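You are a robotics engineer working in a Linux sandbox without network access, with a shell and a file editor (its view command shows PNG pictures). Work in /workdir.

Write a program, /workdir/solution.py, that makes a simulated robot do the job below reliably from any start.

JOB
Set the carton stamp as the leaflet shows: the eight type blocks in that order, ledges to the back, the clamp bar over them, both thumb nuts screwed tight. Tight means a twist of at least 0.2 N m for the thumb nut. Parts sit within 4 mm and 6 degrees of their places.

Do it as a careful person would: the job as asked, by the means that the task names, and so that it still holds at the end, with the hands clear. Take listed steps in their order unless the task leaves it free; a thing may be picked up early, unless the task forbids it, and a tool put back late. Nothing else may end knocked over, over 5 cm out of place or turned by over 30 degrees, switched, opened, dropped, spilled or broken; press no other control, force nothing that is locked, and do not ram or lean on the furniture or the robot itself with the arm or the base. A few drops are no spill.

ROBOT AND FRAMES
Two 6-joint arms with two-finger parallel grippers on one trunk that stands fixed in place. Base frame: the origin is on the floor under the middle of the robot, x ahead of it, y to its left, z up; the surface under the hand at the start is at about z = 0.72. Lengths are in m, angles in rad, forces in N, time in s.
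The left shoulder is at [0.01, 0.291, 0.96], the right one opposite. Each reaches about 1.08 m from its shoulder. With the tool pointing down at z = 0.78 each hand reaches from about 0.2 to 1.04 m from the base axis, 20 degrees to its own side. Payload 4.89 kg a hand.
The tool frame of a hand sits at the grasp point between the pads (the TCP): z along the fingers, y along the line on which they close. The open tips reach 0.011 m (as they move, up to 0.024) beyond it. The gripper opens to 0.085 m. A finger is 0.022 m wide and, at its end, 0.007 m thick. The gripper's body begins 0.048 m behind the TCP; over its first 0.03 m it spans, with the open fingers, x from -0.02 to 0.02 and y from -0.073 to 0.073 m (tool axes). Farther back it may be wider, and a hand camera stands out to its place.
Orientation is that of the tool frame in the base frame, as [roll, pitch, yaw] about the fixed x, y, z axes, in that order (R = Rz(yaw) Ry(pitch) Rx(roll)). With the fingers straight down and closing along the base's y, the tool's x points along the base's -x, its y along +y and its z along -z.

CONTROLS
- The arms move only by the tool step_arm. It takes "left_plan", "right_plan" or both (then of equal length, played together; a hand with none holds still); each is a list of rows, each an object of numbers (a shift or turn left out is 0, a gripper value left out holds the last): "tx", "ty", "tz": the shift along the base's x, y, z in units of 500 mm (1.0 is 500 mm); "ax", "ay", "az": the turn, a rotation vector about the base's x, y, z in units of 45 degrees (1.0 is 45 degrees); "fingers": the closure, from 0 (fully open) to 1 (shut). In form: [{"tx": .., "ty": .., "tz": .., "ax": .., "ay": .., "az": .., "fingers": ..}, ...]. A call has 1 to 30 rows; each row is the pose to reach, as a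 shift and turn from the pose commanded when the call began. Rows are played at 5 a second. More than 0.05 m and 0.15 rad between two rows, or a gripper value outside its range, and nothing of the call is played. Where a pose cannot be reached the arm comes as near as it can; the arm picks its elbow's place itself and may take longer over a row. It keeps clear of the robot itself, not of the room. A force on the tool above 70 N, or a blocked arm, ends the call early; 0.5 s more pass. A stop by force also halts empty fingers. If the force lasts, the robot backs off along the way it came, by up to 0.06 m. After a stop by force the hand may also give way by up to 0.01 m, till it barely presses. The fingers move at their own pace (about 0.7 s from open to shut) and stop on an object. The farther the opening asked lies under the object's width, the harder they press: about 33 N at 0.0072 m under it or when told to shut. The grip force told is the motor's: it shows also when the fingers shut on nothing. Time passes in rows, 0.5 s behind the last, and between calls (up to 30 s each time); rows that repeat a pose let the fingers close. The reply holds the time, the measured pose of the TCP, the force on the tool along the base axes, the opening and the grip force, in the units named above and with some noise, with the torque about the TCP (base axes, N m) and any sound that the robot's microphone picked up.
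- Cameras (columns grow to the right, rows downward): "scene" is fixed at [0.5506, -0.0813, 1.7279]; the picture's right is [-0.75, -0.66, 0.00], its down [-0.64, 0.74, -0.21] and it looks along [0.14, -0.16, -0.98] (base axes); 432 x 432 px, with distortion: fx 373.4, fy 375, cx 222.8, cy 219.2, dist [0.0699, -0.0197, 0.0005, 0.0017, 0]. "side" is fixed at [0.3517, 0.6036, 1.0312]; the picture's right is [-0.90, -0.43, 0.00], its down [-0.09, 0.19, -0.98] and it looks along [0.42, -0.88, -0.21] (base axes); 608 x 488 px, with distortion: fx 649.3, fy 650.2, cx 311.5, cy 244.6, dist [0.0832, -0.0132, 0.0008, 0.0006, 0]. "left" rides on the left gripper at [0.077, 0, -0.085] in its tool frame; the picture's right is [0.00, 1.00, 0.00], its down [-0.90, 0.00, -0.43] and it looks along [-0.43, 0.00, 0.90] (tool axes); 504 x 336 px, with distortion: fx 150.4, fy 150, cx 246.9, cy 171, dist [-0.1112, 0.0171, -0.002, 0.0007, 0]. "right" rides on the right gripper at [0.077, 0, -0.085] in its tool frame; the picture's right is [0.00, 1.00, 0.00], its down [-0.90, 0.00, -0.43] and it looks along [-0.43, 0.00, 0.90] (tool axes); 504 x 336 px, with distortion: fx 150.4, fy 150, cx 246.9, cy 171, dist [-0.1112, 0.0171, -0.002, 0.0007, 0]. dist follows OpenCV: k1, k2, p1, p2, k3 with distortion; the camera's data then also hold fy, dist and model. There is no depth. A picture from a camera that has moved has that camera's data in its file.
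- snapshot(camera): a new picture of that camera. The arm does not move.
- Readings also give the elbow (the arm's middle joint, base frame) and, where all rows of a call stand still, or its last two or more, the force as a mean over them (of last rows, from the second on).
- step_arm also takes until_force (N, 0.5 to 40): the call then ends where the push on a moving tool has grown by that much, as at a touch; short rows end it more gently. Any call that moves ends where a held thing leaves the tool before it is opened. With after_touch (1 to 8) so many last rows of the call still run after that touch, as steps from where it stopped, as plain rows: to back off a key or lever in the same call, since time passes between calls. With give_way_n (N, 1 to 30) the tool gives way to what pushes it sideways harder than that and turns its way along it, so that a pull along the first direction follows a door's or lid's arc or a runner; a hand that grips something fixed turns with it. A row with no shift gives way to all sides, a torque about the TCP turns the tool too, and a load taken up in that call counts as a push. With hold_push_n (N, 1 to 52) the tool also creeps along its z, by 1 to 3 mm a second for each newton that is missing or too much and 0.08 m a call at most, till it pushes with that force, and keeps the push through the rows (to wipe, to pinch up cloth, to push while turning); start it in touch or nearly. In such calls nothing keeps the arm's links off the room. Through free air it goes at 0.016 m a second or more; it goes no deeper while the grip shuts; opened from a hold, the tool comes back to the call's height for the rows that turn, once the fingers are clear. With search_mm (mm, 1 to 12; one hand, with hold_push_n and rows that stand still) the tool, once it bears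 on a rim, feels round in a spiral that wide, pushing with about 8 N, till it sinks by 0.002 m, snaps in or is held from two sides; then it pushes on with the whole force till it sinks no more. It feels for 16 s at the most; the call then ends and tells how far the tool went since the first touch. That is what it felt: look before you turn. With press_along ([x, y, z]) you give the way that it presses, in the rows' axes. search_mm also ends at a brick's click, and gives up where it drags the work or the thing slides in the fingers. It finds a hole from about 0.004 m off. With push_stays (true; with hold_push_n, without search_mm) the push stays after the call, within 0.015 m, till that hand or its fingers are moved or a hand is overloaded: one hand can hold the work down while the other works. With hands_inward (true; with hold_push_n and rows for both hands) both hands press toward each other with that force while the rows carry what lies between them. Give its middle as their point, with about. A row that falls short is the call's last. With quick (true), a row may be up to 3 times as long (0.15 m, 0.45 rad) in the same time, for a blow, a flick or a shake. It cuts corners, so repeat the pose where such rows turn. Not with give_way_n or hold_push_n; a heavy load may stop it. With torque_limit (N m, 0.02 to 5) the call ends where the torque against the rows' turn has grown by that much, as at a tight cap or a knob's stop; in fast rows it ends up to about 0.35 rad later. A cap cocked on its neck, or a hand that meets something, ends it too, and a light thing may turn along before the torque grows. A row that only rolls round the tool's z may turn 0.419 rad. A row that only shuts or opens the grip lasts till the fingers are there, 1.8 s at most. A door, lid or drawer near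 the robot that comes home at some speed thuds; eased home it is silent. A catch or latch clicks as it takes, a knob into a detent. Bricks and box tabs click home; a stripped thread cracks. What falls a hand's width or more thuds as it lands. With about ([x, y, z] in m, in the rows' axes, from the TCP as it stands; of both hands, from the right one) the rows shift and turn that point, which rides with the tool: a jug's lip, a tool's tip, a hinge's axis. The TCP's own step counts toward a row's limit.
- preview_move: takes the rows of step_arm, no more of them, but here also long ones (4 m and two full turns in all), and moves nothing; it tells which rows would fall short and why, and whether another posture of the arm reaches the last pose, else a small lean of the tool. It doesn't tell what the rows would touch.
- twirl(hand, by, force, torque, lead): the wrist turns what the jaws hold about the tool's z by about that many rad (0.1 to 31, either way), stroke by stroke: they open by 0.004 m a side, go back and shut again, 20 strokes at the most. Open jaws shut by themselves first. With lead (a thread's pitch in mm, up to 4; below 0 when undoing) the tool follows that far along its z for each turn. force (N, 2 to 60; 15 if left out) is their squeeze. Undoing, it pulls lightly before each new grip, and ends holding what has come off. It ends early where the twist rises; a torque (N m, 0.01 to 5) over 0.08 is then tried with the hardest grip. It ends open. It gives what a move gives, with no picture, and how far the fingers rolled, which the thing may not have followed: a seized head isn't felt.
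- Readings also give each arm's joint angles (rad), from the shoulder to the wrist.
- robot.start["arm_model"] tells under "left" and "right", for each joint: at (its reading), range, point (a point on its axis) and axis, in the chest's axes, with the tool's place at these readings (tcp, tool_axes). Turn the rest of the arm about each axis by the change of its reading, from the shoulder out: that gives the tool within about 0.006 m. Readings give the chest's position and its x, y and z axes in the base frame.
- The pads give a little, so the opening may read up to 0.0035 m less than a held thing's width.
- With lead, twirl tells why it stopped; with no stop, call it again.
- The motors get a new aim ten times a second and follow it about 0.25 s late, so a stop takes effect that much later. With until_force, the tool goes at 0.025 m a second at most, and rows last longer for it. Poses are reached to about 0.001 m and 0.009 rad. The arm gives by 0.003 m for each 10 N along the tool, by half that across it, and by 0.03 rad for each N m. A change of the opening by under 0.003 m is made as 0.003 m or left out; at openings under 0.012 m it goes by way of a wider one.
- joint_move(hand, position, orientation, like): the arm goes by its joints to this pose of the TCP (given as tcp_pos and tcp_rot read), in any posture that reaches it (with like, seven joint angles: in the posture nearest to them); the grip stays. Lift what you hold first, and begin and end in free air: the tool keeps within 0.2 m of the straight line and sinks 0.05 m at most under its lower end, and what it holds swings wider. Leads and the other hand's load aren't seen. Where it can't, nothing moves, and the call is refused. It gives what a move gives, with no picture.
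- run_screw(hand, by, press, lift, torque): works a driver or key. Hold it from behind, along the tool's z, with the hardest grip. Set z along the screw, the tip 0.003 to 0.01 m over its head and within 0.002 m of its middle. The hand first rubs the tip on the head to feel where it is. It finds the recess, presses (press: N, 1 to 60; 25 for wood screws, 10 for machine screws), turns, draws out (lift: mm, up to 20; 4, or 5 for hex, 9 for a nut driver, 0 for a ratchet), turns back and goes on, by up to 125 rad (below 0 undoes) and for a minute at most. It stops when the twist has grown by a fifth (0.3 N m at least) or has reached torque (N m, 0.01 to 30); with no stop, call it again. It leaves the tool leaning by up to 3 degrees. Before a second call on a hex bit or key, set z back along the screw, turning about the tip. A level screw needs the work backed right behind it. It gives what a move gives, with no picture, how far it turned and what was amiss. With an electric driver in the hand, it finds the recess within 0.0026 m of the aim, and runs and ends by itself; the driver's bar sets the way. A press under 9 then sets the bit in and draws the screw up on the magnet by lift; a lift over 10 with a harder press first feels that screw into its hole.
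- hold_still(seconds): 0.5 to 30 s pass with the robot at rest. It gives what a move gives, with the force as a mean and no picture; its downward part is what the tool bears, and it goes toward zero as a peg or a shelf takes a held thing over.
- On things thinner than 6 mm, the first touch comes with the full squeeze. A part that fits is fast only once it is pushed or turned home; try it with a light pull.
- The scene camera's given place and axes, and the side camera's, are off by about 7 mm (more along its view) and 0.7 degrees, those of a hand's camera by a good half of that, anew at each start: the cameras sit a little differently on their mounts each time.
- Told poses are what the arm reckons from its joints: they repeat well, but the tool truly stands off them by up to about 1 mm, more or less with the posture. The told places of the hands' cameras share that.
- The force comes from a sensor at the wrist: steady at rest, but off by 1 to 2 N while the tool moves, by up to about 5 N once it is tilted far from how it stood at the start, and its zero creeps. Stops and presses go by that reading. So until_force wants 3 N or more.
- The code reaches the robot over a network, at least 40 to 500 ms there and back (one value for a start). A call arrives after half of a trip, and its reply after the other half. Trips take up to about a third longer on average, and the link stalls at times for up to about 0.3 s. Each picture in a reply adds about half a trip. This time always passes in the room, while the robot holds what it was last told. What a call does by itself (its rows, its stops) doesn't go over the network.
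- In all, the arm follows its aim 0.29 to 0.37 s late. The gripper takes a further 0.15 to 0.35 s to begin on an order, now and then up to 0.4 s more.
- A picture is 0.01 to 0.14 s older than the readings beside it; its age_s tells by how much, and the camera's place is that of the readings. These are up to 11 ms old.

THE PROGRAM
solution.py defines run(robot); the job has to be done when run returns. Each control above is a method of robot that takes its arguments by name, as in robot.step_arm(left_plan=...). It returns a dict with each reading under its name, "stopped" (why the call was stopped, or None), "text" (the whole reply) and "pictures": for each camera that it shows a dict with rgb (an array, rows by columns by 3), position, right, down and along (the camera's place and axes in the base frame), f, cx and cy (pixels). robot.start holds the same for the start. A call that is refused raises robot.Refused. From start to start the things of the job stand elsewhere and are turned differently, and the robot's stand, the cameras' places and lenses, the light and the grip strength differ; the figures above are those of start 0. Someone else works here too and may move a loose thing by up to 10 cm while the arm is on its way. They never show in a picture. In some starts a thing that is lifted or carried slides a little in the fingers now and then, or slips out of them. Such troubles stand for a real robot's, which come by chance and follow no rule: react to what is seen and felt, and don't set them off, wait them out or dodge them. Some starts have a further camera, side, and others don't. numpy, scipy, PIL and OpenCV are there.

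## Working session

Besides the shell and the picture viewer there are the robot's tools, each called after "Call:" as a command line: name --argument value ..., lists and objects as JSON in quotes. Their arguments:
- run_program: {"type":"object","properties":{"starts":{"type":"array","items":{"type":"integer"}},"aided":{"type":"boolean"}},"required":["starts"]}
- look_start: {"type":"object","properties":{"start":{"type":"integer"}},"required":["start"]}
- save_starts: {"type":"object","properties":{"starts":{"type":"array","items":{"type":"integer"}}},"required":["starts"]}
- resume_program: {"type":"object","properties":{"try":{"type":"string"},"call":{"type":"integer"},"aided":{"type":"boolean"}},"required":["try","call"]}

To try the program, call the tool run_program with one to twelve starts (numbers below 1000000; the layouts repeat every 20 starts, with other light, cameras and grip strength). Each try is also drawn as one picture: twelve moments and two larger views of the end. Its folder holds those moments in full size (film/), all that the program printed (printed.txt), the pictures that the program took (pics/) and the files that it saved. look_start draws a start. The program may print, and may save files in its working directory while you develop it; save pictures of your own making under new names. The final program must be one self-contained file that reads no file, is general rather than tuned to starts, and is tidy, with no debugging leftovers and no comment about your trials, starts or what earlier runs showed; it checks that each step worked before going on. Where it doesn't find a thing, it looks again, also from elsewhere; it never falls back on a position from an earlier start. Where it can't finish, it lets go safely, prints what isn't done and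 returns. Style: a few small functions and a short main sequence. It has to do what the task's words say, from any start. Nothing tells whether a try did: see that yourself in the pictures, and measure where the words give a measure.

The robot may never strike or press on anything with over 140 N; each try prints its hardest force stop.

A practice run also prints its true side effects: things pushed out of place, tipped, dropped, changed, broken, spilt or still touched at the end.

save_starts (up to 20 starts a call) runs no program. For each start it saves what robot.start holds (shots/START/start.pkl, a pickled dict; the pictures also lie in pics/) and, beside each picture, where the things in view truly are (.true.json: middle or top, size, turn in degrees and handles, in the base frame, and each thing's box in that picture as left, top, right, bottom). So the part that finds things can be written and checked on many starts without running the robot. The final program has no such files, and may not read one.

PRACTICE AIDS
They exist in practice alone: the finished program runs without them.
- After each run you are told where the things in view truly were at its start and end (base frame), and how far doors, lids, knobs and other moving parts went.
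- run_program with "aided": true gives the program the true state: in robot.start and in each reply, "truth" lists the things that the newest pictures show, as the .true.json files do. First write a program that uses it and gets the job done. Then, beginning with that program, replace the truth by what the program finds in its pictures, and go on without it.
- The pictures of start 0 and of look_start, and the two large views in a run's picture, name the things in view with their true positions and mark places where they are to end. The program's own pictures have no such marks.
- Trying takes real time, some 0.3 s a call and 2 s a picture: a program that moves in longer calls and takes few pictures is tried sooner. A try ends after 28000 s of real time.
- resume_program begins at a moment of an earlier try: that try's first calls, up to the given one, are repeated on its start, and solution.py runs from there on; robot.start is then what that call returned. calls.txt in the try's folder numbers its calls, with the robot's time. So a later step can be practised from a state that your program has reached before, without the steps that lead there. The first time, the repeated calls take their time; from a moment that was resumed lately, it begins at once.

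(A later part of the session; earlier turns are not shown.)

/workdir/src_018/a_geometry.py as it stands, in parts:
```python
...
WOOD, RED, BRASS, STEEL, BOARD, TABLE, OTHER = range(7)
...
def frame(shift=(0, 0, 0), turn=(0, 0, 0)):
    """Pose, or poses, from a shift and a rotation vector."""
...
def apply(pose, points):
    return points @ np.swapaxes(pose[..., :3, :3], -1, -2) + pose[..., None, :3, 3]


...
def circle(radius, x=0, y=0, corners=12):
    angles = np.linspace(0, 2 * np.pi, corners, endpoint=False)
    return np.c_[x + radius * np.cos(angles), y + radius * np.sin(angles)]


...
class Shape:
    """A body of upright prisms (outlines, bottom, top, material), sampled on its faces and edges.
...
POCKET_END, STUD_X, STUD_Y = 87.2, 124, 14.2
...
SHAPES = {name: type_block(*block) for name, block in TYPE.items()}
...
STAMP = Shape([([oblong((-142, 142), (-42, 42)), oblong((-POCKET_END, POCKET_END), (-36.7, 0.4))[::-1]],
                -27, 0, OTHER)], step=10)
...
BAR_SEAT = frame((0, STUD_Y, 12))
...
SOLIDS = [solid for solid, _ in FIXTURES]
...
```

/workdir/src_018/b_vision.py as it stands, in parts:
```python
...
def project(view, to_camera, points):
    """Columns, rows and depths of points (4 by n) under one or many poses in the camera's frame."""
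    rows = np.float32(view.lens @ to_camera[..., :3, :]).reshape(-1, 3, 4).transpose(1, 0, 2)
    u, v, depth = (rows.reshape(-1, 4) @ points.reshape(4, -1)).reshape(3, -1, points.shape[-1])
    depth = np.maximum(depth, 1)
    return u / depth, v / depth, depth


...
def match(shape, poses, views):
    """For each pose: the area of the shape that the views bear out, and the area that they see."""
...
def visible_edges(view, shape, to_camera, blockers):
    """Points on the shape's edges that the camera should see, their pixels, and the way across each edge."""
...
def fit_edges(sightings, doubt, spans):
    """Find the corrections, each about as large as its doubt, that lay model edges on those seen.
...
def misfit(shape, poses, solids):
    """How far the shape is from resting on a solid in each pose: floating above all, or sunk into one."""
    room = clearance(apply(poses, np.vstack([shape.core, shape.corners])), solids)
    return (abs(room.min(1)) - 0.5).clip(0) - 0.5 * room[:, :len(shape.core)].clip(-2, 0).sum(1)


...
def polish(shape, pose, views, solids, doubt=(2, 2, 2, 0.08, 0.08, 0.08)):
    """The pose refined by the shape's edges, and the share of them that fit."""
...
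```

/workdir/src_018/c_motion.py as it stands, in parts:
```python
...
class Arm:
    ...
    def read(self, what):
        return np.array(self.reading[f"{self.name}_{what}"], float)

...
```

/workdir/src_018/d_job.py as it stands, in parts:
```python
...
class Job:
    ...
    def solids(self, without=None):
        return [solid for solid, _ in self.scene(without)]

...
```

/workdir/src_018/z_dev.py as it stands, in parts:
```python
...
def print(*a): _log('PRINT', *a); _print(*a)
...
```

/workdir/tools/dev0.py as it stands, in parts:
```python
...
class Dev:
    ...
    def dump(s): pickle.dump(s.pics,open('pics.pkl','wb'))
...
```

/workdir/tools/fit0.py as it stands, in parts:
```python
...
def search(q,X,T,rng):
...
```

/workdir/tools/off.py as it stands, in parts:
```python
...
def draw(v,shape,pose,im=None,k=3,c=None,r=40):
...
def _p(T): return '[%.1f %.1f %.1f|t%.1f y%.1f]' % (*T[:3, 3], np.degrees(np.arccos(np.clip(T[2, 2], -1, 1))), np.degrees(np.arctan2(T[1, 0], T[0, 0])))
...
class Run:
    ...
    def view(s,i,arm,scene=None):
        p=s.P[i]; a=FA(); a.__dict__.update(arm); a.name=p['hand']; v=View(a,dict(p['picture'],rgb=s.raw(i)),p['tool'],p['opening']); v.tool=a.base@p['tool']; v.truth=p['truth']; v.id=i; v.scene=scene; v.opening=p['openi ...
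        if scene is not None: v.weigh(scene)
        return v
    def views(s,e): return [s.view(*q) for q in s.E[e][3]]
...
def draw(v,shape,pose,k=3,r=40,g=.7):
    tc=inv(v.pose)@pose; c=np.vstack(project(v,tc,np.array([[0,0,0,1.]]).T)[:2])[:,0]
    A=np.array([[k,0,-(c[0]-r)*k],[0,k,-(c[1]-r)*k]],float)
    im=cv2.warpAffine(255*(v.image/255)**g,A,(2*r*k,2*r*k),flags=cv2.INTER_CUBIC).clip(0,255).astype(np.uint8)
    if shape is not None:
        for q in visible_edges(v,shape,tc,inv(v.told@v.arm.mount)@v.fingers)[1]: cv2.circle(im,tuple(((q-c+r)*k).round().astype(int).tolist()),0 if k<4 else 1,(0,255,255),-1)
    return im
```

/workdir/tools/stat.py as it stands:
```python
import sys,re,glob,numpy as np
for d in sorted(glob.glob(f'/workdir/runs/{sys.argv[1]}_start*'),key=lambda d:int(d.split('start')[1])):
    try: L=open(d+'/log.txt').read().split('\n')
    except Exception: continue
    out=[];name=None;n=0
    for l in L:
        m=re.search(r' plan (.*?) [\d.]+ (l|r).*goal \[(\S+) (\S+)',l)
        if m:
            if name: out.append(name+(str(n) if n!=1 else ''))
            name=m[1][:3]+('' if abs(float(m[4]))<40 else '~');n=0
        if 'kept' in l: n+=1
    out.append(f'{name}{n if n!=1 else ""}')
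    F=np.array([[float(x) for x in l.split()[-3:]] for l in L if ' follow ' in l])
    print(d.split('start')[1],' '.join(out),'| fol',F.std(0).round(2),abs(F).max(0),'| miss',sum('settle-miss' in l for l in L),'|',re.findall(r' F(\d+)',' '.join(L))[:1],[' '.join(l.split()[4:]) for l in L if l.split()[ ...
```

Call:
run_program --starts '[8,11,16,0,7,9,10,15,18,39]' --aided true

```text
start 8: the program ran to its end; ended at 2570 s after 1098 calls; force stops 0; side effects: none; picture: runs/018_start8/film.png
truly, at the start (base frame, m): arrows type block middle [0.657, 0.1, 0.747], turned 111.0 degrees; letter l type block middle [0.671, 0.042, 0.747], turned 95.0 degrees; letter i type block middle [0.741, -0.343, 0.747], turned -14.0 degrees; letter g type block middle [0.659, 0.23, 0.741], turned 146.0 degrees; letter a type block middle [0.697, -0.098, 0.747], turned 71.0 degrees; letter r type block middle [0.628, -0.203, 0.747], turned -176.0 degrees; letter f type block middle [0.832, 0.195, 0.747], turned -1.0 degrees; wine glass type block middle [0.605, -0.092, 0.742], turned 125.0 degrees; clamp bar middle [0.885, -0.068, 0.74], turned -90.0 degrees; thumb nut middle [0.744, 0.127, 0.738], turned 94.0 degrees; thumb nut middle [0.674, -0.258, 0.738], turned -79.0 degrees; rubber ball middle [0.88, 0.152, 0.754], turned -90.0 degrees; stamp block middle [0.775, -0.068, 0.754], turned -90.0 degrees; type work board middle [0.78, -0.068, 0.731], turned -90.0 degrees
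truly, at the end (base frame, m): arrows type block middle [0.757, 0.005, 0.767], turned -90.0 degrees; letter l type block middle [0.757, -0.018, 0.767], turned -90.0 degrees; letter i type block middle [0.757, -0.034, 0.767], turned -90.0 degrees; letter g type block middle [0.757, -0.052, 0.767], turned -90.0 degrees; letter a type block middle [0.757, -0.075, 0.767], turned -90.0 degrees; letter r type block middle [0.757, -0.098, 0.767], turned -90.0 degrees; letter f type block middle [0.757, -0.118, 0.767], turned -90.0 degrees; wine glass type block middle [0.757, -0.141, 0.767], turned -90.0 degrees; clamp bar middle [0.79, -0.069, 0.768], turned -90.0 degrees; thumb nut middle [0.789, 0.056, 0.771], turned 42.0 degrees; thumb nut middle [0.789, -0.192, 0.771], turned -98.0 degrees
nut: it would not go in; looking again
nut: the part slipped out of the fingers; looking again
The stamp is set.

start 11: the program ran to its end; ended at 1868 s after 777 calls; force stops 0; side effects: none; picture: runs/018_start11/film.png
truly, at the start (base frame, m): arrows type block middle [0.532, -0.216, 0.734], turned -125.0 degrees; letter l type block middle [0.63, -0.222, 0.747], turned -73.0 degrees; letter i type block middle [0.61, -0.377, 0.747], turned -81.0 degrees; letter g type block middle [0.632, 0.137, 0.747], turned -13.0 degrees; letter a type block middle [0.62, -0.022, 0.747], turned -89.0 degrees; letter r type block middle [0.591, -0.32, 0.747], turned -91.0 degrees; letter f type block middle [0.639, 0.047, 0.747], turned -1.0 degrees; wine glass type block middle [0.668, -0.371, 0.747], turned -7.0 degrees; clamp bar middle [0.832, -0.228, 0.74], turned 81.0 degrees; thumb nut middle [0.694, 0.173, 0.729], turned 137.0 degrees; thumb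 nut middle [0.772, -0.408, 0.733], turned 0.0 degrees; stamp block middle [0.725, -0.118, 0.754], turned -90.0 degrees; rubber ball middle [0.83, 0.102, 0.754], turned -90.0 degrees; type work board middle [0.73, -0.118, 0.731], turned -90.0 degrees
truly, at the end (base frame, m): arrows type block middle [0.707, -0.045, 0.767], turned -90.0 degrees; letter l type block middle [0.707, -0.068, 0.767], turned -90.0 degrees; letter i type block middle [0.707, -0.083, 0.767], turned -90.0 degrees; letter g type block middle [0.707, -0.101, 0.767], turned -90.0 degrees; letter a type block middle [0.707, -0.125, 0.767], turned -90.0 degrees; letter r type block middle [0.707, -0.147, 0.767], turned -90.0 degrees; letter f type block middle [0.707, -0.168, 0.767], turned -90.0 degrees; wine glass type block middle [0.707, -0.191, 0.767], turned -90.0 degrees; clamp bar middle [0.739, -0.119, 0.768], turned 90.0 degrees; thumb nut middle [0.739, 0.006, 0.771], turned 55.0 degrees; thumb nut middle [0.738, -0.242, 0.771], turned -22.0 degrees
The stamp is set.

start 16: the program ran to its end; ended at 1823 s after 865 calls; force stops 0; side effects: none; picture: runs/018_start16/film.png
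truly, at the start (base frame, m): arrows type block middle [0.717, -0.168, 0.747], turned 28.0 degrees; letter l type block middle [0.636, -0.189, 0.729], turned 11.0 degrees; letter i type block middle [0.898, -0.387, 0.747], turned 155.0 degrees; letter g type block middle [0.629, 0.097, 0.735], turned 118.0 degrees; letter a type block middle [0.699, 0.025, 0.747], turned -84.0 degrees; letter r type block middle [0.688, -0.429, 0.73], turned -140.0 degrees; letter f type block middle [0.82, 0.091, 0.747], turned -159.0 degrees; wine glass type block middle [0.757, -0.015, 0.747], turned 3.0 degrees; clamp bar middle [0.935, -0.118, 0.74], turned -90.0 degrees; thumb nut middle [0.844, 0.195, 0.726], turned -109.0 degrees; thumb nut middle [0.728, -0.284, 0.738], turned -58.0 degrees; stamp block middle [0.825, -0.118, 0.754], turned -90.0 degrees; rubber ball middle [0.93, 0.102, 0.754], turned -90.0 degrees; type work board middle [0.83, -0.118, 0.731], turned -90.0 degrees
truly, at the end (base frame, m): arrows type block middle [0.807, -0.045, 0.767], turned -90.0 degrees; letter l type block middle [0.807, -0.068, 0.767], turned -90.0 degrees; letter i type block middle [0.807, -0.083, 0.767], turned -90.0 degrees; letter g type block middle [0.807, -0.101, 0.767], turned -90.0 degrees; letter a type block middle [0.807, -0.124, 0.767], turned -90.0 degrees; letter r type block middle [0.807, -0.147, 0.767], turned -90.0 degrees; letter f type block middle [0.807, -0.167, 0.767], turned -90.0 degrees; wine glass type block middle [0.807, -0.19, 0.767], turned -90.0 degrees; clamp bar middle [0.839, -0.118, 0.768], turned -90.0 degrees; thumb nut middle [0.84, 0.006, 0.771], turned 133.0 degrees; thumb nut middle [0.839, -0.242, 0.771], turned -87.0 degrees
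The stamp is set.

start 0: the program ran to its end; ended at 1723 s after 816 calls; force stops 0; side effects: none; picture: runs/018_start0/film.png
truly, at the start (base frame, m): arrows type block middle [0.702, -0.394, 0.747], turned -41.0 degrees; letter l type block middle [0.659, -0.22, 0.747], turned 107.0 degrees; letter i type block middle [0.783, -0.283, 0.747], turned -89.0 degrees; letter g type block middle [0.625, 0.138, 0.747], turned 58.0 degrees; letter a type block middle [0.582, -0.155, 0.732], turned -178.0 degrees; letter r type block middle [0.853, -0.365, 0.747], turned 13.0 degrees; letter f type block middle [0.682, -0.081, 0.747], turned 140.0 degrees; wine glass type block middle [0.751, 0.109, 0.747], turned 39.0 degrees; clamp bar middle [0.885, -0.118, 0.74], turned -90.0 degrees; thumb nut middle [0.691, 0.026, 0.738], turned 49.0 degrees; thumb nut middle [0.784, -0.412, 0.726], turned -119.0 degrees; stamp block middle [0.775, -0.118, 0.754], turned -90.0 degrees
truly, at the end (base frame, m): arrows type block middle [0.758, -0.044, 0.767], turned -90.0 degrees; letter l type block middle [0.757, -0.067, 0.767], turned -90.0 degrees; letter i type block middle [0.757, -0.083, 0.767], turned -90.0 degrees; letter g type block middle [0.757, -0.1, 0.767], turned -90.0 degrees; letter a type block middle [0.757, -0.124, 0.767], turned -90.0 degrees; letter r type block middle [0.757, -0.147, 0.767], turned -90.0 degrees; letter f type block middle [0.757, -0.167, 0.767], turned -90.0 degrees; wine glass type block middle [0.757, -0.19, 0.767], turned -90.0 degrees; clamp bar middle [0.79, -0.118, 0.768], turned -90.0 degrees; thumb nut middle [0.79, 0.007, 0.771], turned 15.0 degrees; thumb nut middle [0.788, -0.241, 0.771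], turned -76.0 degrees
bar: the part slipped out of the fingers; looking again
nut: the part slipped out of the fingers; looking again
The stamp is set.

start 7: the program ran to its end; ended at 1820 s after 820 calls; force stops 0; side effects: none; picture: runs/018_start7/film.png
truly, at the start (base frame, m): arrows type block middle [0.651, -0.122, 0.74], turned 92.0 degrees; letter l type block middle [0.876, 0.22, 0.747], turned 152.0 degrees; letter i type block middle [0.873, -0.287, 0.747], turned 6.0 degrees; letter g type block middle [0.761, 0.182, 0.747], turned 118.0 degrees; letter a type block middle [0.751, 0.026, 0.747], turned -32.0 degrees; letter r type block middle [0.705, -0.287, 0.747], turned -90.0 degrees; letter f type block middle [0.758, -0.197, 0.747], turned 131.0 degrees; wine glass type block middle [0.656, -0.063, 0.742], turned 80.0 degrees; clamp bar middle [0.931, 0.02, 0.74], turned 94.0 degrees; thumb nut middle [0.718, 0.124, 0.738], turned 115.0 degrees; thumb nut middle [0.752, -0.043, 0.738], turned 42.0 degrees; stamp block middle [0.824, -0.02, 0.754], turned -90.0 degrees; type work board middle [0.829, -0.02, 0.731], turned -90.0 degrees; rubber ball middle [0.93, 0.2, 0.754], turned -90.0 degrees
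truly, at the end (base frame, m): arrows type block middle [0.806, 0.054, 0.767], turned -90.0 degrees; letter l type block middle [0.807, 0.031, 0.767], turned -90.0 degrees; letter i type block middle [0.807, 0.015, 0.767], turned -90.0 degrees; letter g type block middle [0.806, -0.002, 0.767], turned -90.0 degrees; letter a type block middle [0.806, -0.026, 0.767], turned -90.0 degrees; letter r type block middle [0.807, -0.049, 0.767], turned -90.0 degrees; letter f type block middle [0.806, -0.069, 0.767], turned -90.0 degrees; wine glass type block middle [0.806, -0.092, 0.767], turned -90.0 degrees; clamp bar middle [0.839, -0.02, 0.768], turned 90.0 degrees; thumb nut middle [0.838, 0.105, 0.771], turned 73.0 degrees; thumb nut middle [0.838, -0.143, 0.771], turned 2.0 degrees
The stamp is set.

start 9: the program ran to its end; ended at 1896 s after 822 calls; force stops 0; side effects: none; picture: runs/018_start9/film.png
truly, at the start (base frame, m): arrows type block middle [0.648, -0.096, 0.747], turned -166.0 degrees; letter l type block middle [0.696, -0.085, 0.747], turned 90.0 degrees; letter i type block middle [0.729, -0.243, 0.747], turned 117.0 degrees; letter g type block middle [0.699, 0.214, 0.747], turned -54.0 degrees; letter a type block middle [0.705, -0.329, 0.732], turned 152.0 degrees; letter r type block middle [0.602, -0.331, 0.738], turned -40.0 degrees; letter f type block middle [0.668, 0.028, 0.747], turned -130.0 degrees; wine glass type block middle [0.684, -0.029, 0.747], turned 87.0 degrees; clamp bar middle [0.884, -0.018, 0.74], turned -90.0 degrees; thumb nut middle [0.759, 0.245, 0.738], turned -179.0 degrees; thumb nut middle [0.85, -0.252, 0.738], turned -115.0 degrees; stamp block middle [0.774, -0.018, 0.754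], turned -90.0 degrees; type work board middle [0.779, -0.018, 0.731], turned -90.0 degrees; rubber ball middle [0.879, 0.202, 0.754], turned -90.0 degrees
truly, at the end (base frame, m): arrows type block middle [0.757, 0.055, 0.767], turned -90.0 degrees; letter l type block middle [0.757, 0.032, 0.767], turned -90.0 degrees; letter i type block middle [0.757, 0.017, 0.767], turned -90.0 degrees; letter g type block middle [0.757, -0.001, 0.767], turned -90.0 degrees; letter a type block middle [0.757, -0.025, 0.767], turned -90.0 degrees; letter r type block middle [0.757, -0.048, 0.767], turned -90.0 degrees; letter f type block middle [0.757, -0.068, 0.767], turned -90.0 degrees; wine glass type block middle [0.757, -0.091, 0.767], turned -90.0 degrees; clamp bar middle [0.789, -0.017, 0.768], turned -90.0 degrees; thumb nut middle [0.789, 0.106, 0.771], turned 94.0 degrees; thumb nut middle [0.789, -0.142, 0.771], turned -140.0 degrees
nut: the grip missed; looking again
nut: it is not where it was; looking again
The stamp is set.

start 10: the program ran to its end; ended at 1755 s after 852 calls; force stops 0; side effects: none; picture: runs/018_start10/film.png
truly, at the start (base frame, m): arrows type block middle [0.617, -0.433, 0.738], turned 13.0 degrees; letter l type block middle [0.693, 0.088, 0.747], turned 139.0 degrees; letter i type block middle [0.626, -0.251, 0.747], turned -11.0 degrees; letter g type block middle [0.629, 0.122, 0.747], turned -32.0 degrees; letter a type block middle [0.557, -0.17, 0.735], turned 180.0 degrees; letter r type block middle [0.806, -0.372, 0.747], turned -69.0 degrees; letter f type block middle [0.605, -0.037, 0.747], turned -52.0 degrees; wine glass type block middle [0.54, -0.281, 0.738], turned -102.0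 degrees; clamp bar middle [0.835, -0.118, 0.74], turned -90.0 degrees; thumb nut middle [0.752, 0.173, 0.729], turned 175.0 degrees; thumb nut middle [0.696, -0.409, 0.729], turned -89.0 degrees; stamp block middle [0.725, -0.118, 0.754], turned -90.0 degrees; type work board middle [0.73, -0.118, 0.731], turned -90.0 degrees; rubber ball middle [0.83, 0.102, 0.754], turned -90.0 degrees
truly, at the end (base frame, m): arrows type block middle [0.708, -0.045, 0.767], turned -90.0 degrees; letter l type block middle [0.707, -0.068, 0.767], turned -90.0 degrees; letter i type block middle [0.707, -0.083, 0.767], turned -90.0 degrees; letter g type block middle [0.707, -0.101, 0.767], turned -90.0 degrees; letter a type block middle [0.707, -0.125, 0.767], turned -90.0 degrees; letter r type block middle [0.707, -0.147, 0.767], turned -90.0 degrees; letter f type block middle [0.707, -0.168, 0.767], turned -90.0 degrees; wine glass type block middle [0.707, -0.19, 0.767], turned -90.0 degrees; clamp bar middle [0.74, -0.118, 0.768], turned -90.0 degrees; thumb nut middle [0.74, 0.006, 0.771], turned 75.0 degrees; thumb nut middle [0.738, -0.242, 0.771], turned -50.0 degrees
The stamp is set.

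start 15: the program ran to its end; ended at 2288 s after 1102 calls; force stops 0; side effects: none; picture: runs/018_start15/film.png
truly, at the start (base frame, m): arrows type block middle [0.622, -0.214, 0.747], turned 79.0 degrees; letter l type block middle [0.586, -0.122, 0.729], turned -175.0 degrees; letter i type block middle [0.834, -0.336, 0.747], turned -72.0 degrees; letter g type block middle [0.588, 0.19, 0.731], turned 163.0 degrees; letter a type block middle [0.698, -0.019, 0.747], turned 109.0 degrees; letter r type block middle [0.701, -0.363, 0.741], turned -169.0 degrees; letter f type block middle [0.704, 0.067, 0.747], turned -23.0 degrees; wine glass type block middle [0.66, -0.134, 0.747], turned 38.0 degrees; clamp bar middle [0.888, -0.11, 0.74], turned 86.0 degrees; thumb nut middle [0.747, 0.211, 0.738], turned -130.0 degrees; thumb nut middle [0.761, -0.358, 0.73], turned 17.0 degrees; rubber ball middle [0.88, 0.152, 0.754], turned -90.0 degrees; stamp block middle [0.775, -0.068, 0.754], turned -90.0 degrees; type work board middle [0.78, -0.068, 0.731], turned -90.0 degrees
truly, at the end (base frame, m): arrows type block middle [0.756, 0.008, 0.767], turned -90.0 degrees; letter l type block middle [0.756, -0.015, 0.767], turned -90.0 degrees; letter i type block middle [0.756, -0.031, 0.767], turned -90.0 degrees; letter g type block middle [0.756, -0.048, 0.767], turned -90.0 degrees; letter a type block middle [0.756, -0.072, 0.767], turned -90.0 degrees; letter r type block middle [0.756, -0.095, 0.767], turned -90.0 degrees; letter f type block middle [0.756, -0.115, 0.767], turned -90.0 degrees; wine glass type block middle [0.756, -0.138, 0.767], turned -90.0 degrees; clamp bar middle [0.788, -0.065, 0.768], turned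 90.0 degrees; thumb nut middle [0.788, 0.059, 0.771], turned -168.0 degrees; thumb nut middle [0.787, -0.189, 0.771], turned -80.0 degrees
nut: it has moved; looking again
nut: the part slipped out of the fingers; looking again
nut: it is not where it was; looking again
The stamp is set.

start 18: the program ran to its end; ended at 2163 s after 846 calls; force stops 0; side effects: none; picture: runs/018_start18/film.png
truly, at the start (base frame, m): arrows type block middle [0.868, -0.298, 0.747], turned 171.0 degrees; letter l type block middle [0.715, 0.07, 0.747], turned -90.0 degrees; letter i type block middle [0.654, -0.23, 0.741], turned -57.0 degrees; letter g type block middle [0.634, 0.193, 0.731], turned -113.0 degrees; letter a type block middle [0.732, -0.031, 0.747], turned -115.0 degrees; letter r type block middle [0.716, -0.142, 0.747], turned -55.0 degrees; letter f type block middle [0.655, -0.135, 0.742], turned -110.0 degrees; wine glass type block middle [0.723, -0.083, 0.747], turned 9.0 degrees; clamp bar middle [0.946, -0.15, 0.74], turned 79.0 degrees; thumb nut middle [0.809, 0.252, 0.738], turned -82.0 degrees; thumb nut middle [0.661, -0.287, 0.732], turned 121.0 degrees; stamp block middle [0.824, -0.02, 0.754], turned -90.0 degrees; type work board middle [0.829, -0.02, 0.731], turned -90.0 degrees
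truly, at the end (base frame, m): arrows type block middle [0.807, 0.054, 0.767], turned -90.0 degrees; letter l type block middle [0.807, 0.031, 0.767], turned -90.0 degrees; letter i type block middle [0.807, 0.016, 0.767], turned -90.0 degrees; letter g type block middle [0.807, -0.002, 0.767], turned -90.0 degrees; letter a type block middle [0.807, -0.025, 0.767], turned -90.0 degrees; letter r type block middle [0.807, -0.048, 0.767], turned -90.0 degrees; letter f type block middle [0.807, -0.068, 0.767], turned -90.0 degrees; wine glass type block middle [0.807, -0.091, 0.767], turned -90.0 degrees; clamp bar middle [0.839, -0.018, 0.768], turned 90.0 degrees; thumb nut middle [0.839, 0.105, 0.771], turned -130.0 degrees; thumb nut middle [0.839, -0.143, 0.771], turned -8.0 degrees
The stamp is set.

start 39: the program ran to its end; ended at 2093 s after 867 calls; force stops 0; side effects: none; picture: runs/018_start39/film.png
truly, at the start (base frame, m): arrows type block middle [0.711, -0.043, 0.747], turned 100.0 degrees; letter l type block middle [0.803, -0.219, 0.747], turned -160.0 degrees; letter i type block middle [0.857, -0.269, 0.747], turned -93.0 degrees; letter g type block middle [0.659, 0.286, 0.731], turned 160.0 degrees; letter a type block middle [0.654, -0.178, 0.741], turned -104.0 degrees; letter r type block middle [0.637, -0.292, 0.73], turned -49.0 degrees; letter f type block middle [0.757, 0.167, 0.747], turned -177.0 degrees; wine glass type block middle [0.717, 0.023, 0.747], turned 26.0 degrees; clamp bar middle [0.934, -0.02, 0.74], turned -90.0 degrees; thumb nut middle [0.793, 0.192, 0.738], turned -90.0 degrees; thumb nut middle [0.709, -0.275, 0.738], turned 116.0 degrees; rubber ball middle [0.93, 0.2, 0.754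], turned -90.0 degrees; stamp block middle [0.824, -0.02, 0.754], turned -90.0 degrees; type work board middle [0.829, -0.02, 0.731], turned -90.0 degrees
truly, at the end (base frame, m): arrows type block middle [0.807, 0.055, 0.767], turned -90.0 degrees; letter l type block middle [0.807, 0.032, 0.767], turned -90.0 degrees; letter i type block middle [0.807, 0.016, 0.767], turned -90.0 degrees; letter g type block middle [0.807, -0.002, 0.767], turned -90.0 degrees; letter a type block middle [0.807, -0.025, 0.767], turned -90.0 degrees; letter r type block middle [0.807, -0.048, 0.767], turned -90.0 degrees; letter f type block middle [0.807, -0.068, 0.767], turned -90.0 degrees; wine glass type block middle [0.807, -0.092, 0.767], turned -90.0 degrees; clamp bar middle [0.839, -0.019, 0.768], turned -90.0 degrees; thumb nut middle [0.839, 0.105, 0.771], turned -131.0 degrees; thumb nut middle [0.838, -0.143, 0.771], turned 100.0 degrees
arrows: it has moved; looking again
G: the part slipped out of the fingers; looking again
The stamp is set.
```

```bash
cd /workdir; python tools/stat.py 018 | sed 's/| miss 0//; s/fol \[[^]]*\]//' | cut -c1-170; grep -h -E "STOP|TEXT" runs/018_start*/log.txt | cut -d' ' -f4- | sed 's/row [0-9]*//; s/(.* hand)//' | cut -c1-90 | sort | uniq -c; awk '/plan bar/{f=1} f' runs/018_start8/log.txt | grep -E "follow|track nut|feel|rec nut" | cut -d' ' -f4- | sed 's/F[0-9]*$//; s/touch.*//' | head -32 | tail -27
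```

```text
0 arr L I G A~ A R F win bar0 bar nut0 nut nut |  [1.8  1.3  0.21]  | ['33'] ['0.28 0.314 2', '0.28 0.436 2'] ['2169']
7 arr~ arr L~ L I G A R F win~ win2 bar nut nut |  [1.5  1.4  0.39]  | ['43'] ['0.28 0.0 2', '0.28 0.14 2'] ['2295']
8 arr L I G~ G A~ A R F~ F win~ win bar nut14 nut6 nut nut2 |  [2.1 1.3 0.2]  | ['27'] ['0.28 0.209 2', '0.28 0.89 2'] ['2968']
9 arr L I G A~ A~ A R~ R F win bar nut0 nut nut |  [2.   0.9  0.45]  | ['35'] ['0.28 0.14 2', '0.28 0.0 2'] ['2374']
10 arr~ arr L I G A R F win~ win bar nut~ nut5 nut~ nut |  [1.6  0.6  0.22]  | ['29'] ['0.28 0.454 2', '0.28 0.297 2'] ['2182']
11 arr~ arr L I G A R F win bar nut~ nut nut~ nut |  [1.9  0.8  0.34]  | ['26'] ['0.28 0.14 2', '0.28 0.908 2'] ['2268']
15 arr L~ L I G~ G A~ A R~ R F win bar nut nut~0 nut~0 nut nut~ nut~ nut nut~ nut~ nut2 |  [2.2  1.8  0.26] | miss 1 | ['44'] ['0.28 0.0 2', '0.28 0.14 2'] ['2738']
16 arr L~ L I G A R~ R F~ F win2 bar nut~ nut~ nut nut |  [1.1  0.6  0.19]  | ['43'] ['0.28 0.017 2', '0.28 0.017 2'] ['2276']
18 arr L I~ I G~ G A R F~ F win2 bar nut nut~ nut |  [1.5  0.8  0.24]  | ['22'] ['0.28 0.0 2', '0.28 3.997 3', '0.28 3.997 5', '0.25 0.0 2'] ['2576']
39 arr0 arr L I G~0 G~ G A~ A R~ R F win bar nut nut |  [1.1  1.2  0.35]  | ['21'] ['0.28 3.997 2', '0.28 3.997 3', '0.25 0.017 2', '0.28 3.997 2', '0.28 3.997 3', '0.25 
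      5 STOP step_arm stopped in  : the held thing left the tool; the commanded pose is now the me
     20 STOP step_arm stopped in  : the torque grew by the amount asked; the commanded pose is now
     20 STOP twirl the twist at the wrist rose to the torque asked for
      1 TEXT heard: thud
e68 track nut (0.2 -0.1 0.0|-0.0 0.0 -0.0) q0.93 e0.81 w38.8 
feel [-194.7 -31.0 -0.9|t179.7 y97.2] free [-0.2  0.   0.3] [ 0.02 -0.05 -0.01]
follow l 2.1 -1.1 0.05
e69 track nut (-0.4 -0.0 0.0|-0.0 -2.3 0.0) q0.87 e0.88 w25.8 kept (-0.4 -0.1 0.2 e0.83 
feel [-123.9 15.1 43.3|t179.8 y90.3] 
follow l 0.2 0.6 0.03
e70 track nut (-0.6 0.1 -0.1|-0.0 -2.5 0.0) q0.87 e0.88 w25.8 kept (-0.5 0.0 0.2 e0.79 
feel [-123.3 15.2 43.1|t179.9 y89.8] 
follow l 0.2 -0.3 -0.03
e71 track nut (-0.3 -0.1 -0.1|-0.0 -2.5 -0.0) q0.86 e0.90 w25.8 kept (-0.4 -0.1 0.1 e0.86 
feel [-124.1 15.4 43.4|t179.9 y89.8] 
follow l -0.0 0.2 -0.14
e72 track nut (-0.8 0.2 0.1|-0.0 -2.6 0.0) q0.87 e0.88 w25.8 kept (-0.8 0.1 0.4 e0.81 
feel [-124.4 15.4 43.2|t179.7 y90.1] 
follow l 0.0 -0.7 0.14
e73 track nut (-0.7 0.1 0.3|-0.0 -2.5 0.0) q0.85 e0.86 w25.8 kept (-0.8 0.0 0.4 e0.79 
feel [-124.6 14.6 43.4|t179.9 y89.9] 
follow l 0.0 0.8 -0.02
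e74 track nut (-0.4 0.1 0.0|-0.0 -2.1 -0.0) q0.87 e0.87 w25.8 kept (-0.4 0.1 0.2 e0.83 
feel [-123.7 13.9 43.2|t179.8 y89.9] 
follow l -0.0 0.6 -0.20
e75 track nut (-0.6 -0.1 0.2|-0.0 -2.0 -0.0) q0.86 e0.91 w25.8 kept (-0.6 -0.1 0.2 e0.85 
feel [-122.3 15.1 43.7|t179.7 y90.1] 
follow l 0.2 -1.2 0.20
e76 track nut (-0.4 0.3 -0.5|-0.0 -2.0 -0.0) q0.86 e0.88 w25.1 kept (-0.2 0.2 -0.1 e0.83 
feel [-122.7 15.4 43.6|t179.9 y89.9] 
follow l -0.2 0.5 -0.05
```

```bash
cd /workdir && grep -B2 "thud" runs/018_start*/log.txt | cut -c1-150; awk '/rec bar/&&/ 1[01].[0-9]\|/{f=1} f' runs/018_start15/log.txt | grep -E "follow|plan|feel.*touch|rec nut|PRINT|miss" | cut -d' ' -f4- | sed 's/F[0-9]*$//; s/touch.*//; s/; looking again//; s/w25.38 goal//' | head -48
```

```text
runs/018_start15/log.txt-c626 p237 t1295 feel [298.9 -14.0 -5.2|t178.8 y-0.5] free [-0.5  0.7  0.4] [-0.13 -0.08  0.01]
runs/018_start15/log.txt-c630 p238 t1303 STOP step_arm stopped in row 7 (right hand): the held thing left the tool; the commanded pose is now the meas
runs/018_start15/log.txt:c630 p238 t1303 TEXT heard: thud
e67 rec nut [-278.4 -29.0 -21.0|t0.0 y132.9] v4 q0.92 e0.78 
plan nut 6.9 left [-278.4 -29.0 -0.6|t180.0 y-84.2]  [-124.0 14.2 12.0|t0.0 y-90.0]
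follow l 0.4 -0.1 0.00
feel [-124.4 14.3 38.1|t179.9 y-90.1] 
follow l -0.5 -0.5 0.10
e70 rec nut [-123.8 14.5 18.6|t1.5 y3.1] v4 q0.80 e0.82 
e71 rec nut [289.8 -14.5 -29.5|t29.0 y-97.9] v4 q0.78 e0.75 
plan nut 5.5 right [298.4 -14.4 -5.5|t179.0 y-179.2]  [0.0 -220.0 -33.0|t0.0 y90.0]
PRINT nut: it has moved
follow l -0.2 0.7 -0.03
e73 rec nut [-123.6 13.9 18.9|t1.9 y0.2] v4 q0.79 e0.81 
e74 rec nut [289.9 -14.3 -29.4|t28.7 y-63.0] v4 q0.81 e0.78 
plan nut 5.6 right [298.4 -14.4 -5.3|t178.7 y-0.6]  [0.0 -220.0 -33.0|t0.0 y90.0]
e76 rec nut [1.7 -268.7 -33.0|t0.0 y111.3] v4 q0.93 e0.88 
PRINT nut: the part slipped out of the fingers
follow l 0.2 -0.3 -0.03
e77 rec nut [-124.0 14.0 18.7|t1.8 y0.1] v4 q0.80 e0.80 
e78 rec nut [2.3 -268.4 -33.0|t0.0 y15.4] v4 q0.90 e0.89 
plan nut 8.4 right [2.3 -268.4 -12.6|t180.0 y89.6]  [124.0 14.2 12.0|t0.0 y75.0]
follow r -1.3 -0.7 -0.11
feel [124.5 14.3 37.5|t179.9 y75.0] 
follow r -0.7 0.7 0.07
e81 rec nut [125.8 14.1 22.4|t175.8 y-172.3] v4 q0.84 e0.47 
plan nut 16.4 right [121.3 -2.5 36.2|t121.0 y-115.5]  [0.0 -220.0 -26.3|t90.0 y135.0]
e84 rec nut [12.6 -204.0 -26.3|t90.0 y46.8] v4 q0.66 e0.75 
plan nut 7.6 right [29.0 -219.5 -12.2|t135.0 y-43.2]  [0.0 -220.0 -33.0|t0.0 y-90.0]
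feel [-0.2 -232.8 -10.5|t135.1 y90.3] 
e87 rec nut [0.0 -219.4 -33.0|t0.0 y-90.4] v4 q0.93 e0.89 
plan nut 8.9 right [0.0 -219.4 -12.6|t180.0 y88.1]  [124.0 14.2 12.0|t0.0 y75.0]
follow r -0.9 0.2 0.05
settle-miss (0.7 -0.6 0.1|0.2 -0.0 0.4)
feel [123.3 15.5 39.2|t179.8 y74.7] 
follow r -1.1 -1.8 -0.26
e90 rec nut [128.5 23.1 20.1|t90.1 y-35.6] v4 q-1.00 e0.16 
e91 rec nut [128.8 23.0 18.6|t87.0 y44.7] v4 q-1.00 e0.17 
e92 rec nut [128.9 23.0 18.8|t87.6 y45.1] v4 q-1.00 e0.19 
PRINT nut: it is not where it was
e93 rec nut [148.8 106.3 -21.0|t180.0 y165.9] v6 q0.83 e0.68 
follow l -2.2 -1.4 -0.04
e94 rec nut [-123.7 14.1 18.7|t1.6 y0.1] v4 q0.80 e0.78 
e95 rec nut [148.9 106.1 -21.0|t180.0 y165.6] v4 q0.93 e0.76 
plan nut 21.5 right [165.1 99.0 -3.9|t120.0 y156.4]  [0.0 -220.0 -26.3|t90.0 y90.0]
feel [0.4 -237.2 -7.2|t150.0 y-90.1] 
e98 rec nut [-1.0 -219.3 -26.3|t90.0 y-0.8] v4 q0.78 e0.75 
plan nut 8.1 right [-0.2 -202.2 -8.6|t150.0 y87.4]  [0.0 -220.0 -33.0|t0.0 y45.0]
feel [-12.0 -232.4 -16.5|t120.0 y45.0] 
e101 rec nut [0.6 -220.2 -33.0|t0.0 y44.8] v4 q0.93 e0.87 
plan nut 10.3 right [0.6 -220.2 -12.6|t180.0 y91.9]  [124.0 14.2 12.0|t0.0 y75.0]
```

```bash
cd /workdir && export OMP_NUM_THREADS=1 OPENBLAS_NUM_THREADS=1; rm -f view/a.png; grep -h -E "feel \[-?12[2-6].. 1[2-6].. (3[6-9]|4[0-2])" runs/01[68]_start*/log.txt | grep touch | sed 's/.*feel//; s/|t.*touch//; s/\] \[[^[]*$//' | tr -s ' ' | awk '{printf "%s;", $0}' | cut -c1-1500; python - <<'E'
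exec(open('/workdir/tools/off.py').read())
ims=[]
for n,e,z in (('018_start15',81,18.6),('015_start14',144,12)):
    r=Run(n); V=r.views(e); sol=r.E[e][4]; sh=SHAPES['nut']; bad=r.E[e][5]['nut'][0]
    good,f=polish(sh,frame((124,14.2,z)),V,sol)
    print()
    for P in (bad,good): print(_p(P),match(sh,P[None],V)[0]/4,misfit(sh,P[None],sol),polish(sh,P,V,sol)[1])
    ims.append(np.hstack([draw(v,sh,good,k=4,r=32) for v in V]))
cv2.imwrite('view/a.png',np.vstack(ims)[...,::-1])
E
```

```text
 [-123.8 15.1 42.4 [-0.5 -0.2 -0.4; [-123.8 14.6 42.6 [0.2 0.8 0.5; [-124.8 14.8 38.9 [-1. 0.1 0.7; [124.2 14.5 37.8 [ 0.2 -0.6 0.5; [-123.7 14.3 37.5 [0.5 0.5 0. ; [123.6 14.8 38.7 [-0.1 -0.3 0.5; [-123.8 14.4 41.4 [ 0.4 0.9 -0.2; [-123.4 14.0 40.7 [-0.8 1.1 0.1; [-124.1 14.4 37.2 [0.7 0.5 1.3; [123.7 15.0 37.7 [0.5 0.6 1.5; [-124.4 14.7 42.0 [-0.2 -0.1 -0.1; [-123.8 14.2 40.6 [ 0.2 0.5 -0.2; [124.3 13.9 38.6 [-0.5 -0.1 0.5; [-123.6 15.6 38.4 [-1.5 0.3 1.8; [124.2 14.2 37.3 [-1.5 0.2 1.5; [-124.3 13.9 38.0 [-0.1 0.4 0.9; [124.4 14.9 38.2 [-0.3 0.7 1.2; [-124.0 14.6 38.1 [0.9 0.8 0.7; [124.0 13.8 38.2 [1.4 0.4 1. ; [-125.5 14.2 41.0 [ 0.1 2.1 -0.4; [-123.1 13.5 42.9 [-0.6 0.1 1.9; [-125.0 14.7 42.0 [-0.7 1.2 1.1; [-125.4 14.2 41.6 [-0.8 1.1 1.3; [-124.7 13.7 39.9 [-0.3 0.2 0.4; [124.0 14.1 38.2 [-0.5 0.5 2.2; [-123.8 13.8 39.3 [-1.5 -0.7 0.1; [124.1 13.2 38.2 [-0.9 -0.7 0.1; [-124.4 14.3 38.1 [1. 0.2 0.1; [124.5 14.3 37.5 [-0.5 0.5 1.3; [123.3 15.5 39.2 [-0.5 0.4 0.8; [124.8 15.3 41.6 [-1. 0. -0.2; [125.5 15.1 37.9 [-0.8 -0.5 0.8; [-123.8 14.1 37.1 [0.5 0.2 0.9; [123.9 14.6 38.4 [0.1 0.1 0.9; [-123.4 14.5 38.2 [-0.1 -0.5 1.5; [124.4 14.4 38.1 [-1. 0.7 1.2; [-124.0 13.7 38.0 [-0.1 0. 0.5; [124.8 15.0 37.8 [-0.8 1.2 1.1; [-123.8 14.4 38.4 [0.6 1. 0.6; [124.3 14.6 37.9 [0.7 0.8 0.8; [-125.2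 15.4 42.3 [-0.2 0.8 1. ; [-126.0 14.8 42.2 [0.4 0.5 1. ; [-123.9 14.5 38.4 [0.5 0.4 0.8; [125.1 14.2 41.4 [-1.2 -1.2 -0.4; [125.4 14.4 37.9 [-0.8 -0.8 1.9; [-124.3 14.7 40.2 [ 0. -0.2 -0.9; [

[125.8 14.1 22.4|t175.8 y-172.3] [388.01] [0.] 0.5383064516129032
[125.6 13.9 18.4|t1.3 y-0.4] [386.9] [1.72] 0.8074534161490683

[125.7 13.5 15.3|t174.3 y149.1] [366.53] [1.12] 0.5995893223819302
[125.7 13.7 12.2|t0.9 y-0.3] [373.86] [1.91] 0.7933130699088146
```

View /workdir/view/a.png

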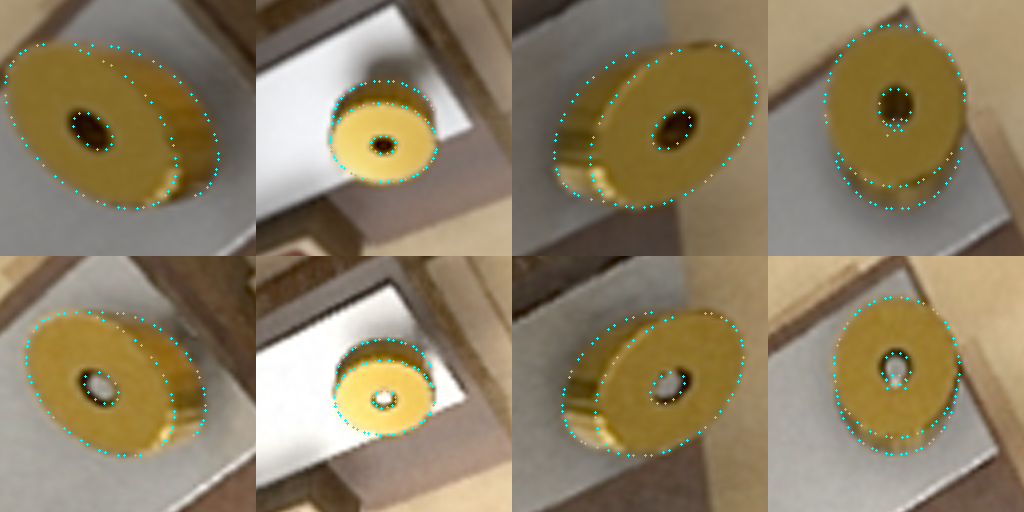

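```bash
cd /workdir && export OMP_NUM_THREADS=1 OPENBLAS_NUM_THREADS=1; cat > tools/t14.py <<'E'
exec(open('/workdir/tools/off.py').read())
import re,glob
STUD=Shape([([circle(3)],6,17,OTHER)],step=2) if 0 else Shape([([circle(3,x,STUD_Y) for x in(-124,124)],6,17,RED)],step=2)
def fol(arm,views,solids,grow,extra,spans,doubt=(1,1,.005)):
    def sightings(x):
        P=frame((*x[:2],0),(0,0,x[2])); o=[]
        for v in views:
            S=np.array(solids(v)); h=norm(S[:,:3,:3],axis=1); G=S.copy(); G[len(SOLIDS):,:3,:3]*=(1+grow/h[len(SOLIDS):])[:,None]
            F=[*(arm.base@v.fingers)]
            o.append((v,STAMP,inv(v.pose)@P,inv(v.pose)@[*F,*G]))
            if 'b' in extra: o.append((v,SHAPES['bar'],inv(v.pose)@P@BAR_SEAT,inv(v.pose)@[*F,*S]))
            if 's' in extra: o.append((v,STUD,inv(v.pose)@P,inv(v.pose)@[*F,*S]))
        return o
    x,_=fit_edges(sightings,doubt,spans); return frame((*x[:2],0),(0,0,x[2]))
VAR={'now':(0,'',(5,3,1.5,1.2)),'grow':(4,'',(5,3,1.5,1.2)),'bar':(0,'b',(3,1.5,1.2)),'gbar':(4,'b',(4,3,1.5,1.2)),'gbs':(4,'bs',(4,3,1.5,1.2)),'gs':(4,'s',(3,1.5,1.2))}
out=[]
for d in sorted(glob.glob('runs/018_start*'))[int(sys.argv[1])::2]:
    r=Run(d[5:]); L=open(d+'/log.txt').read().split('\n')
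    for i,l in enumerate(L):
        m=re.search(r'e(\d+) track nut.*kept',l)
        if not m or 'follow' not in L[i-1]: continue
        f=next(q for q in L[i+1:] if 'feel' in q); tcp=np.array([float(x) for x in re.search(r'feel \[(\S+) (\S+) (\S+)\|',f).groups()])
        e=int(m[1]); E=r.E[e]; V=[r.view(q[0],q[1]) for q in E[3]]; arm=V[0].arm; sc=[b for b,_ in E[3][0][2]]
        grip=inv(V[-1].tool)@E[2]; seen=E[6][0]; low=apply(seen,np.array([[0,0,-6.]]))[0]
        res={k:apply(fol(arm,V,lambda v:[*sc,*v.tool@grip@SHAPES['nut'].boxes],*a),np.array([[124*np.sign(tcp[0]),14.2,0]]))[0,:2] for k,a in VAR.items()}
        out.append((d[14:],tcp,(low-V[-1].tool[:3,3])[:2],res))
pickle.dump(out,open(f'/tmp/t14_{sys.argv[1]}.pkl','wb'))
E
python tools/t14.py 0 & python tools/t14.py 1; wait; cat > tools/t14b.py <<'E'
import pickle,numpy as np
np.set_printoptions(precision=2,suppress=True,linewidth=170)
O=pickle.load(open('/tmp/t14_0.pkl','rb'))+pickle.load(open('/tmp/t14_1.pkl','rb'))
ok=np.array([o[1][2]<40.9 for o in O]); print(ok.sum(),len(ok))
for k in O[0][3]:
    D=np.array([o[1][:2]+o[2]-o[3][k] for o in O]); r=np.linalg.norm(D,axis=1)
    J=np.array([o[3][k]-[-124,14.2] for o in O if o[0]=='8' and o[1][0]<0])
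    print(k,'ok mean',D[ok].mean(0),'sd',D[ok].std(0),'r',np.percentile(r[ok],[50,90]),'fail r',np.percentile(r[~ok],[10,25,50]),'auc %.2f'%(r[ok][:,None]<r[~ok]).mean(),'s8',J.mean(0),J.std(0))
E
python tools/t14b.py
```

```text
22 48
now ok mean [0.05 0.55] sd [0.71 0.46] r [0.75 1.58] fail r [0.63 0.83 1.06] auc 0.70 s8 [ 0.03 -0.02] [0.12 0.12]
grow ok mean [0.   0.52] sd [0.72 0.51] r [0.74 1.49] fail r [0.73 0.84 1.15] auc 0.73 s8 [-0.19 -0.05] [0.44 0.31]
bar ok mean [-0.05  0.27] sd [0.71 0.64] r [0.95 1.47] fail r [0.57 1.18 2.09] auc 0.80 s8 [-1.38  1.53] [0.4  0.53]
gbar ok mean [-0.11  0.34] sd [0.71 1.03] r [0.92 1.47] fail r [0.58 1.08 2.1 ] auc 0.77 s8 [-1.42  1.57] [0.43 0.54]
gbs ok mean [-0.17  0.41] sd [0.62 0.97] r [0.8  1.36] fail r [0.61 1.37 2.55] auc 0.80 s8 [-1.73  1.9 ] [0.49 0.54]
gs ok mean [0.04 0.67] sd [0.37 0.65] r [0.74 1.78] fail r [0.64 0.77 1.45] auc 0.76 s8 [-1.26  0.38] [0.34 0.44]
```

```bash
cd /workdir && export OMP_NUM_THREADS=1 OPENBLAS_NUM_THREADS=1; rm -f view/a.png; python - <<'E'
exec(open('/workdir/tools/t14.py').read().split('out=[]')[0])
r=Run('018_start8'); E=r.E[70]; V=[r.view(q[0],q[1]) for q in E[3]]; sc=[b for b,_ in E[3][0][2]]; grip=inv(V[-1].tool)@E[2]; S=lambda v:[*sc,*v.tool@grip@SHAPES['nut'].boxes]
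rows=[]
for P in (np.eye(4),fol(V[0].arm,V,S,*VAR['gbs'])):
    ims=[]
    for v in V:
        k,R=4,50; c=np.vstack(project(v,inv(v.pose),np.array([[-112,0,0,1.]]).T)[:2])[:,0]
        im=cv2.warpAffine(255*(v.image/255)**.7,np.array([[k,0,-(c[0]-R)*k],[0,k,-(c[1]-R)*k]],float),(2*R*k,2*R*k),flags=cv2.INTER_CUBIC).clip(0,255).astype(np.uint8)
        for sh,T in ((STAMP,P),(SHAPES['bar'],P@BAR_SEAT),(STUD,P)):
            for q in visible_edges(v,sh,inv(v.pose)@T,inv(v.pose)@[*(v.arm.base@v.fingers),*S(v)])[1]: cv2.circle(im,tuple(((q-c+R)*k).round().astype(int).tolist()),int(sh is not STUD),(0,255,255) if sh is STAMP else (255,0,255),-1)
        ims.append(im)
    rows.append(np.hstack(ims))
cv2.imwrite('view/a.png',np.vstack(rows)[...,::-1])
E
```

```text
(no output)
```

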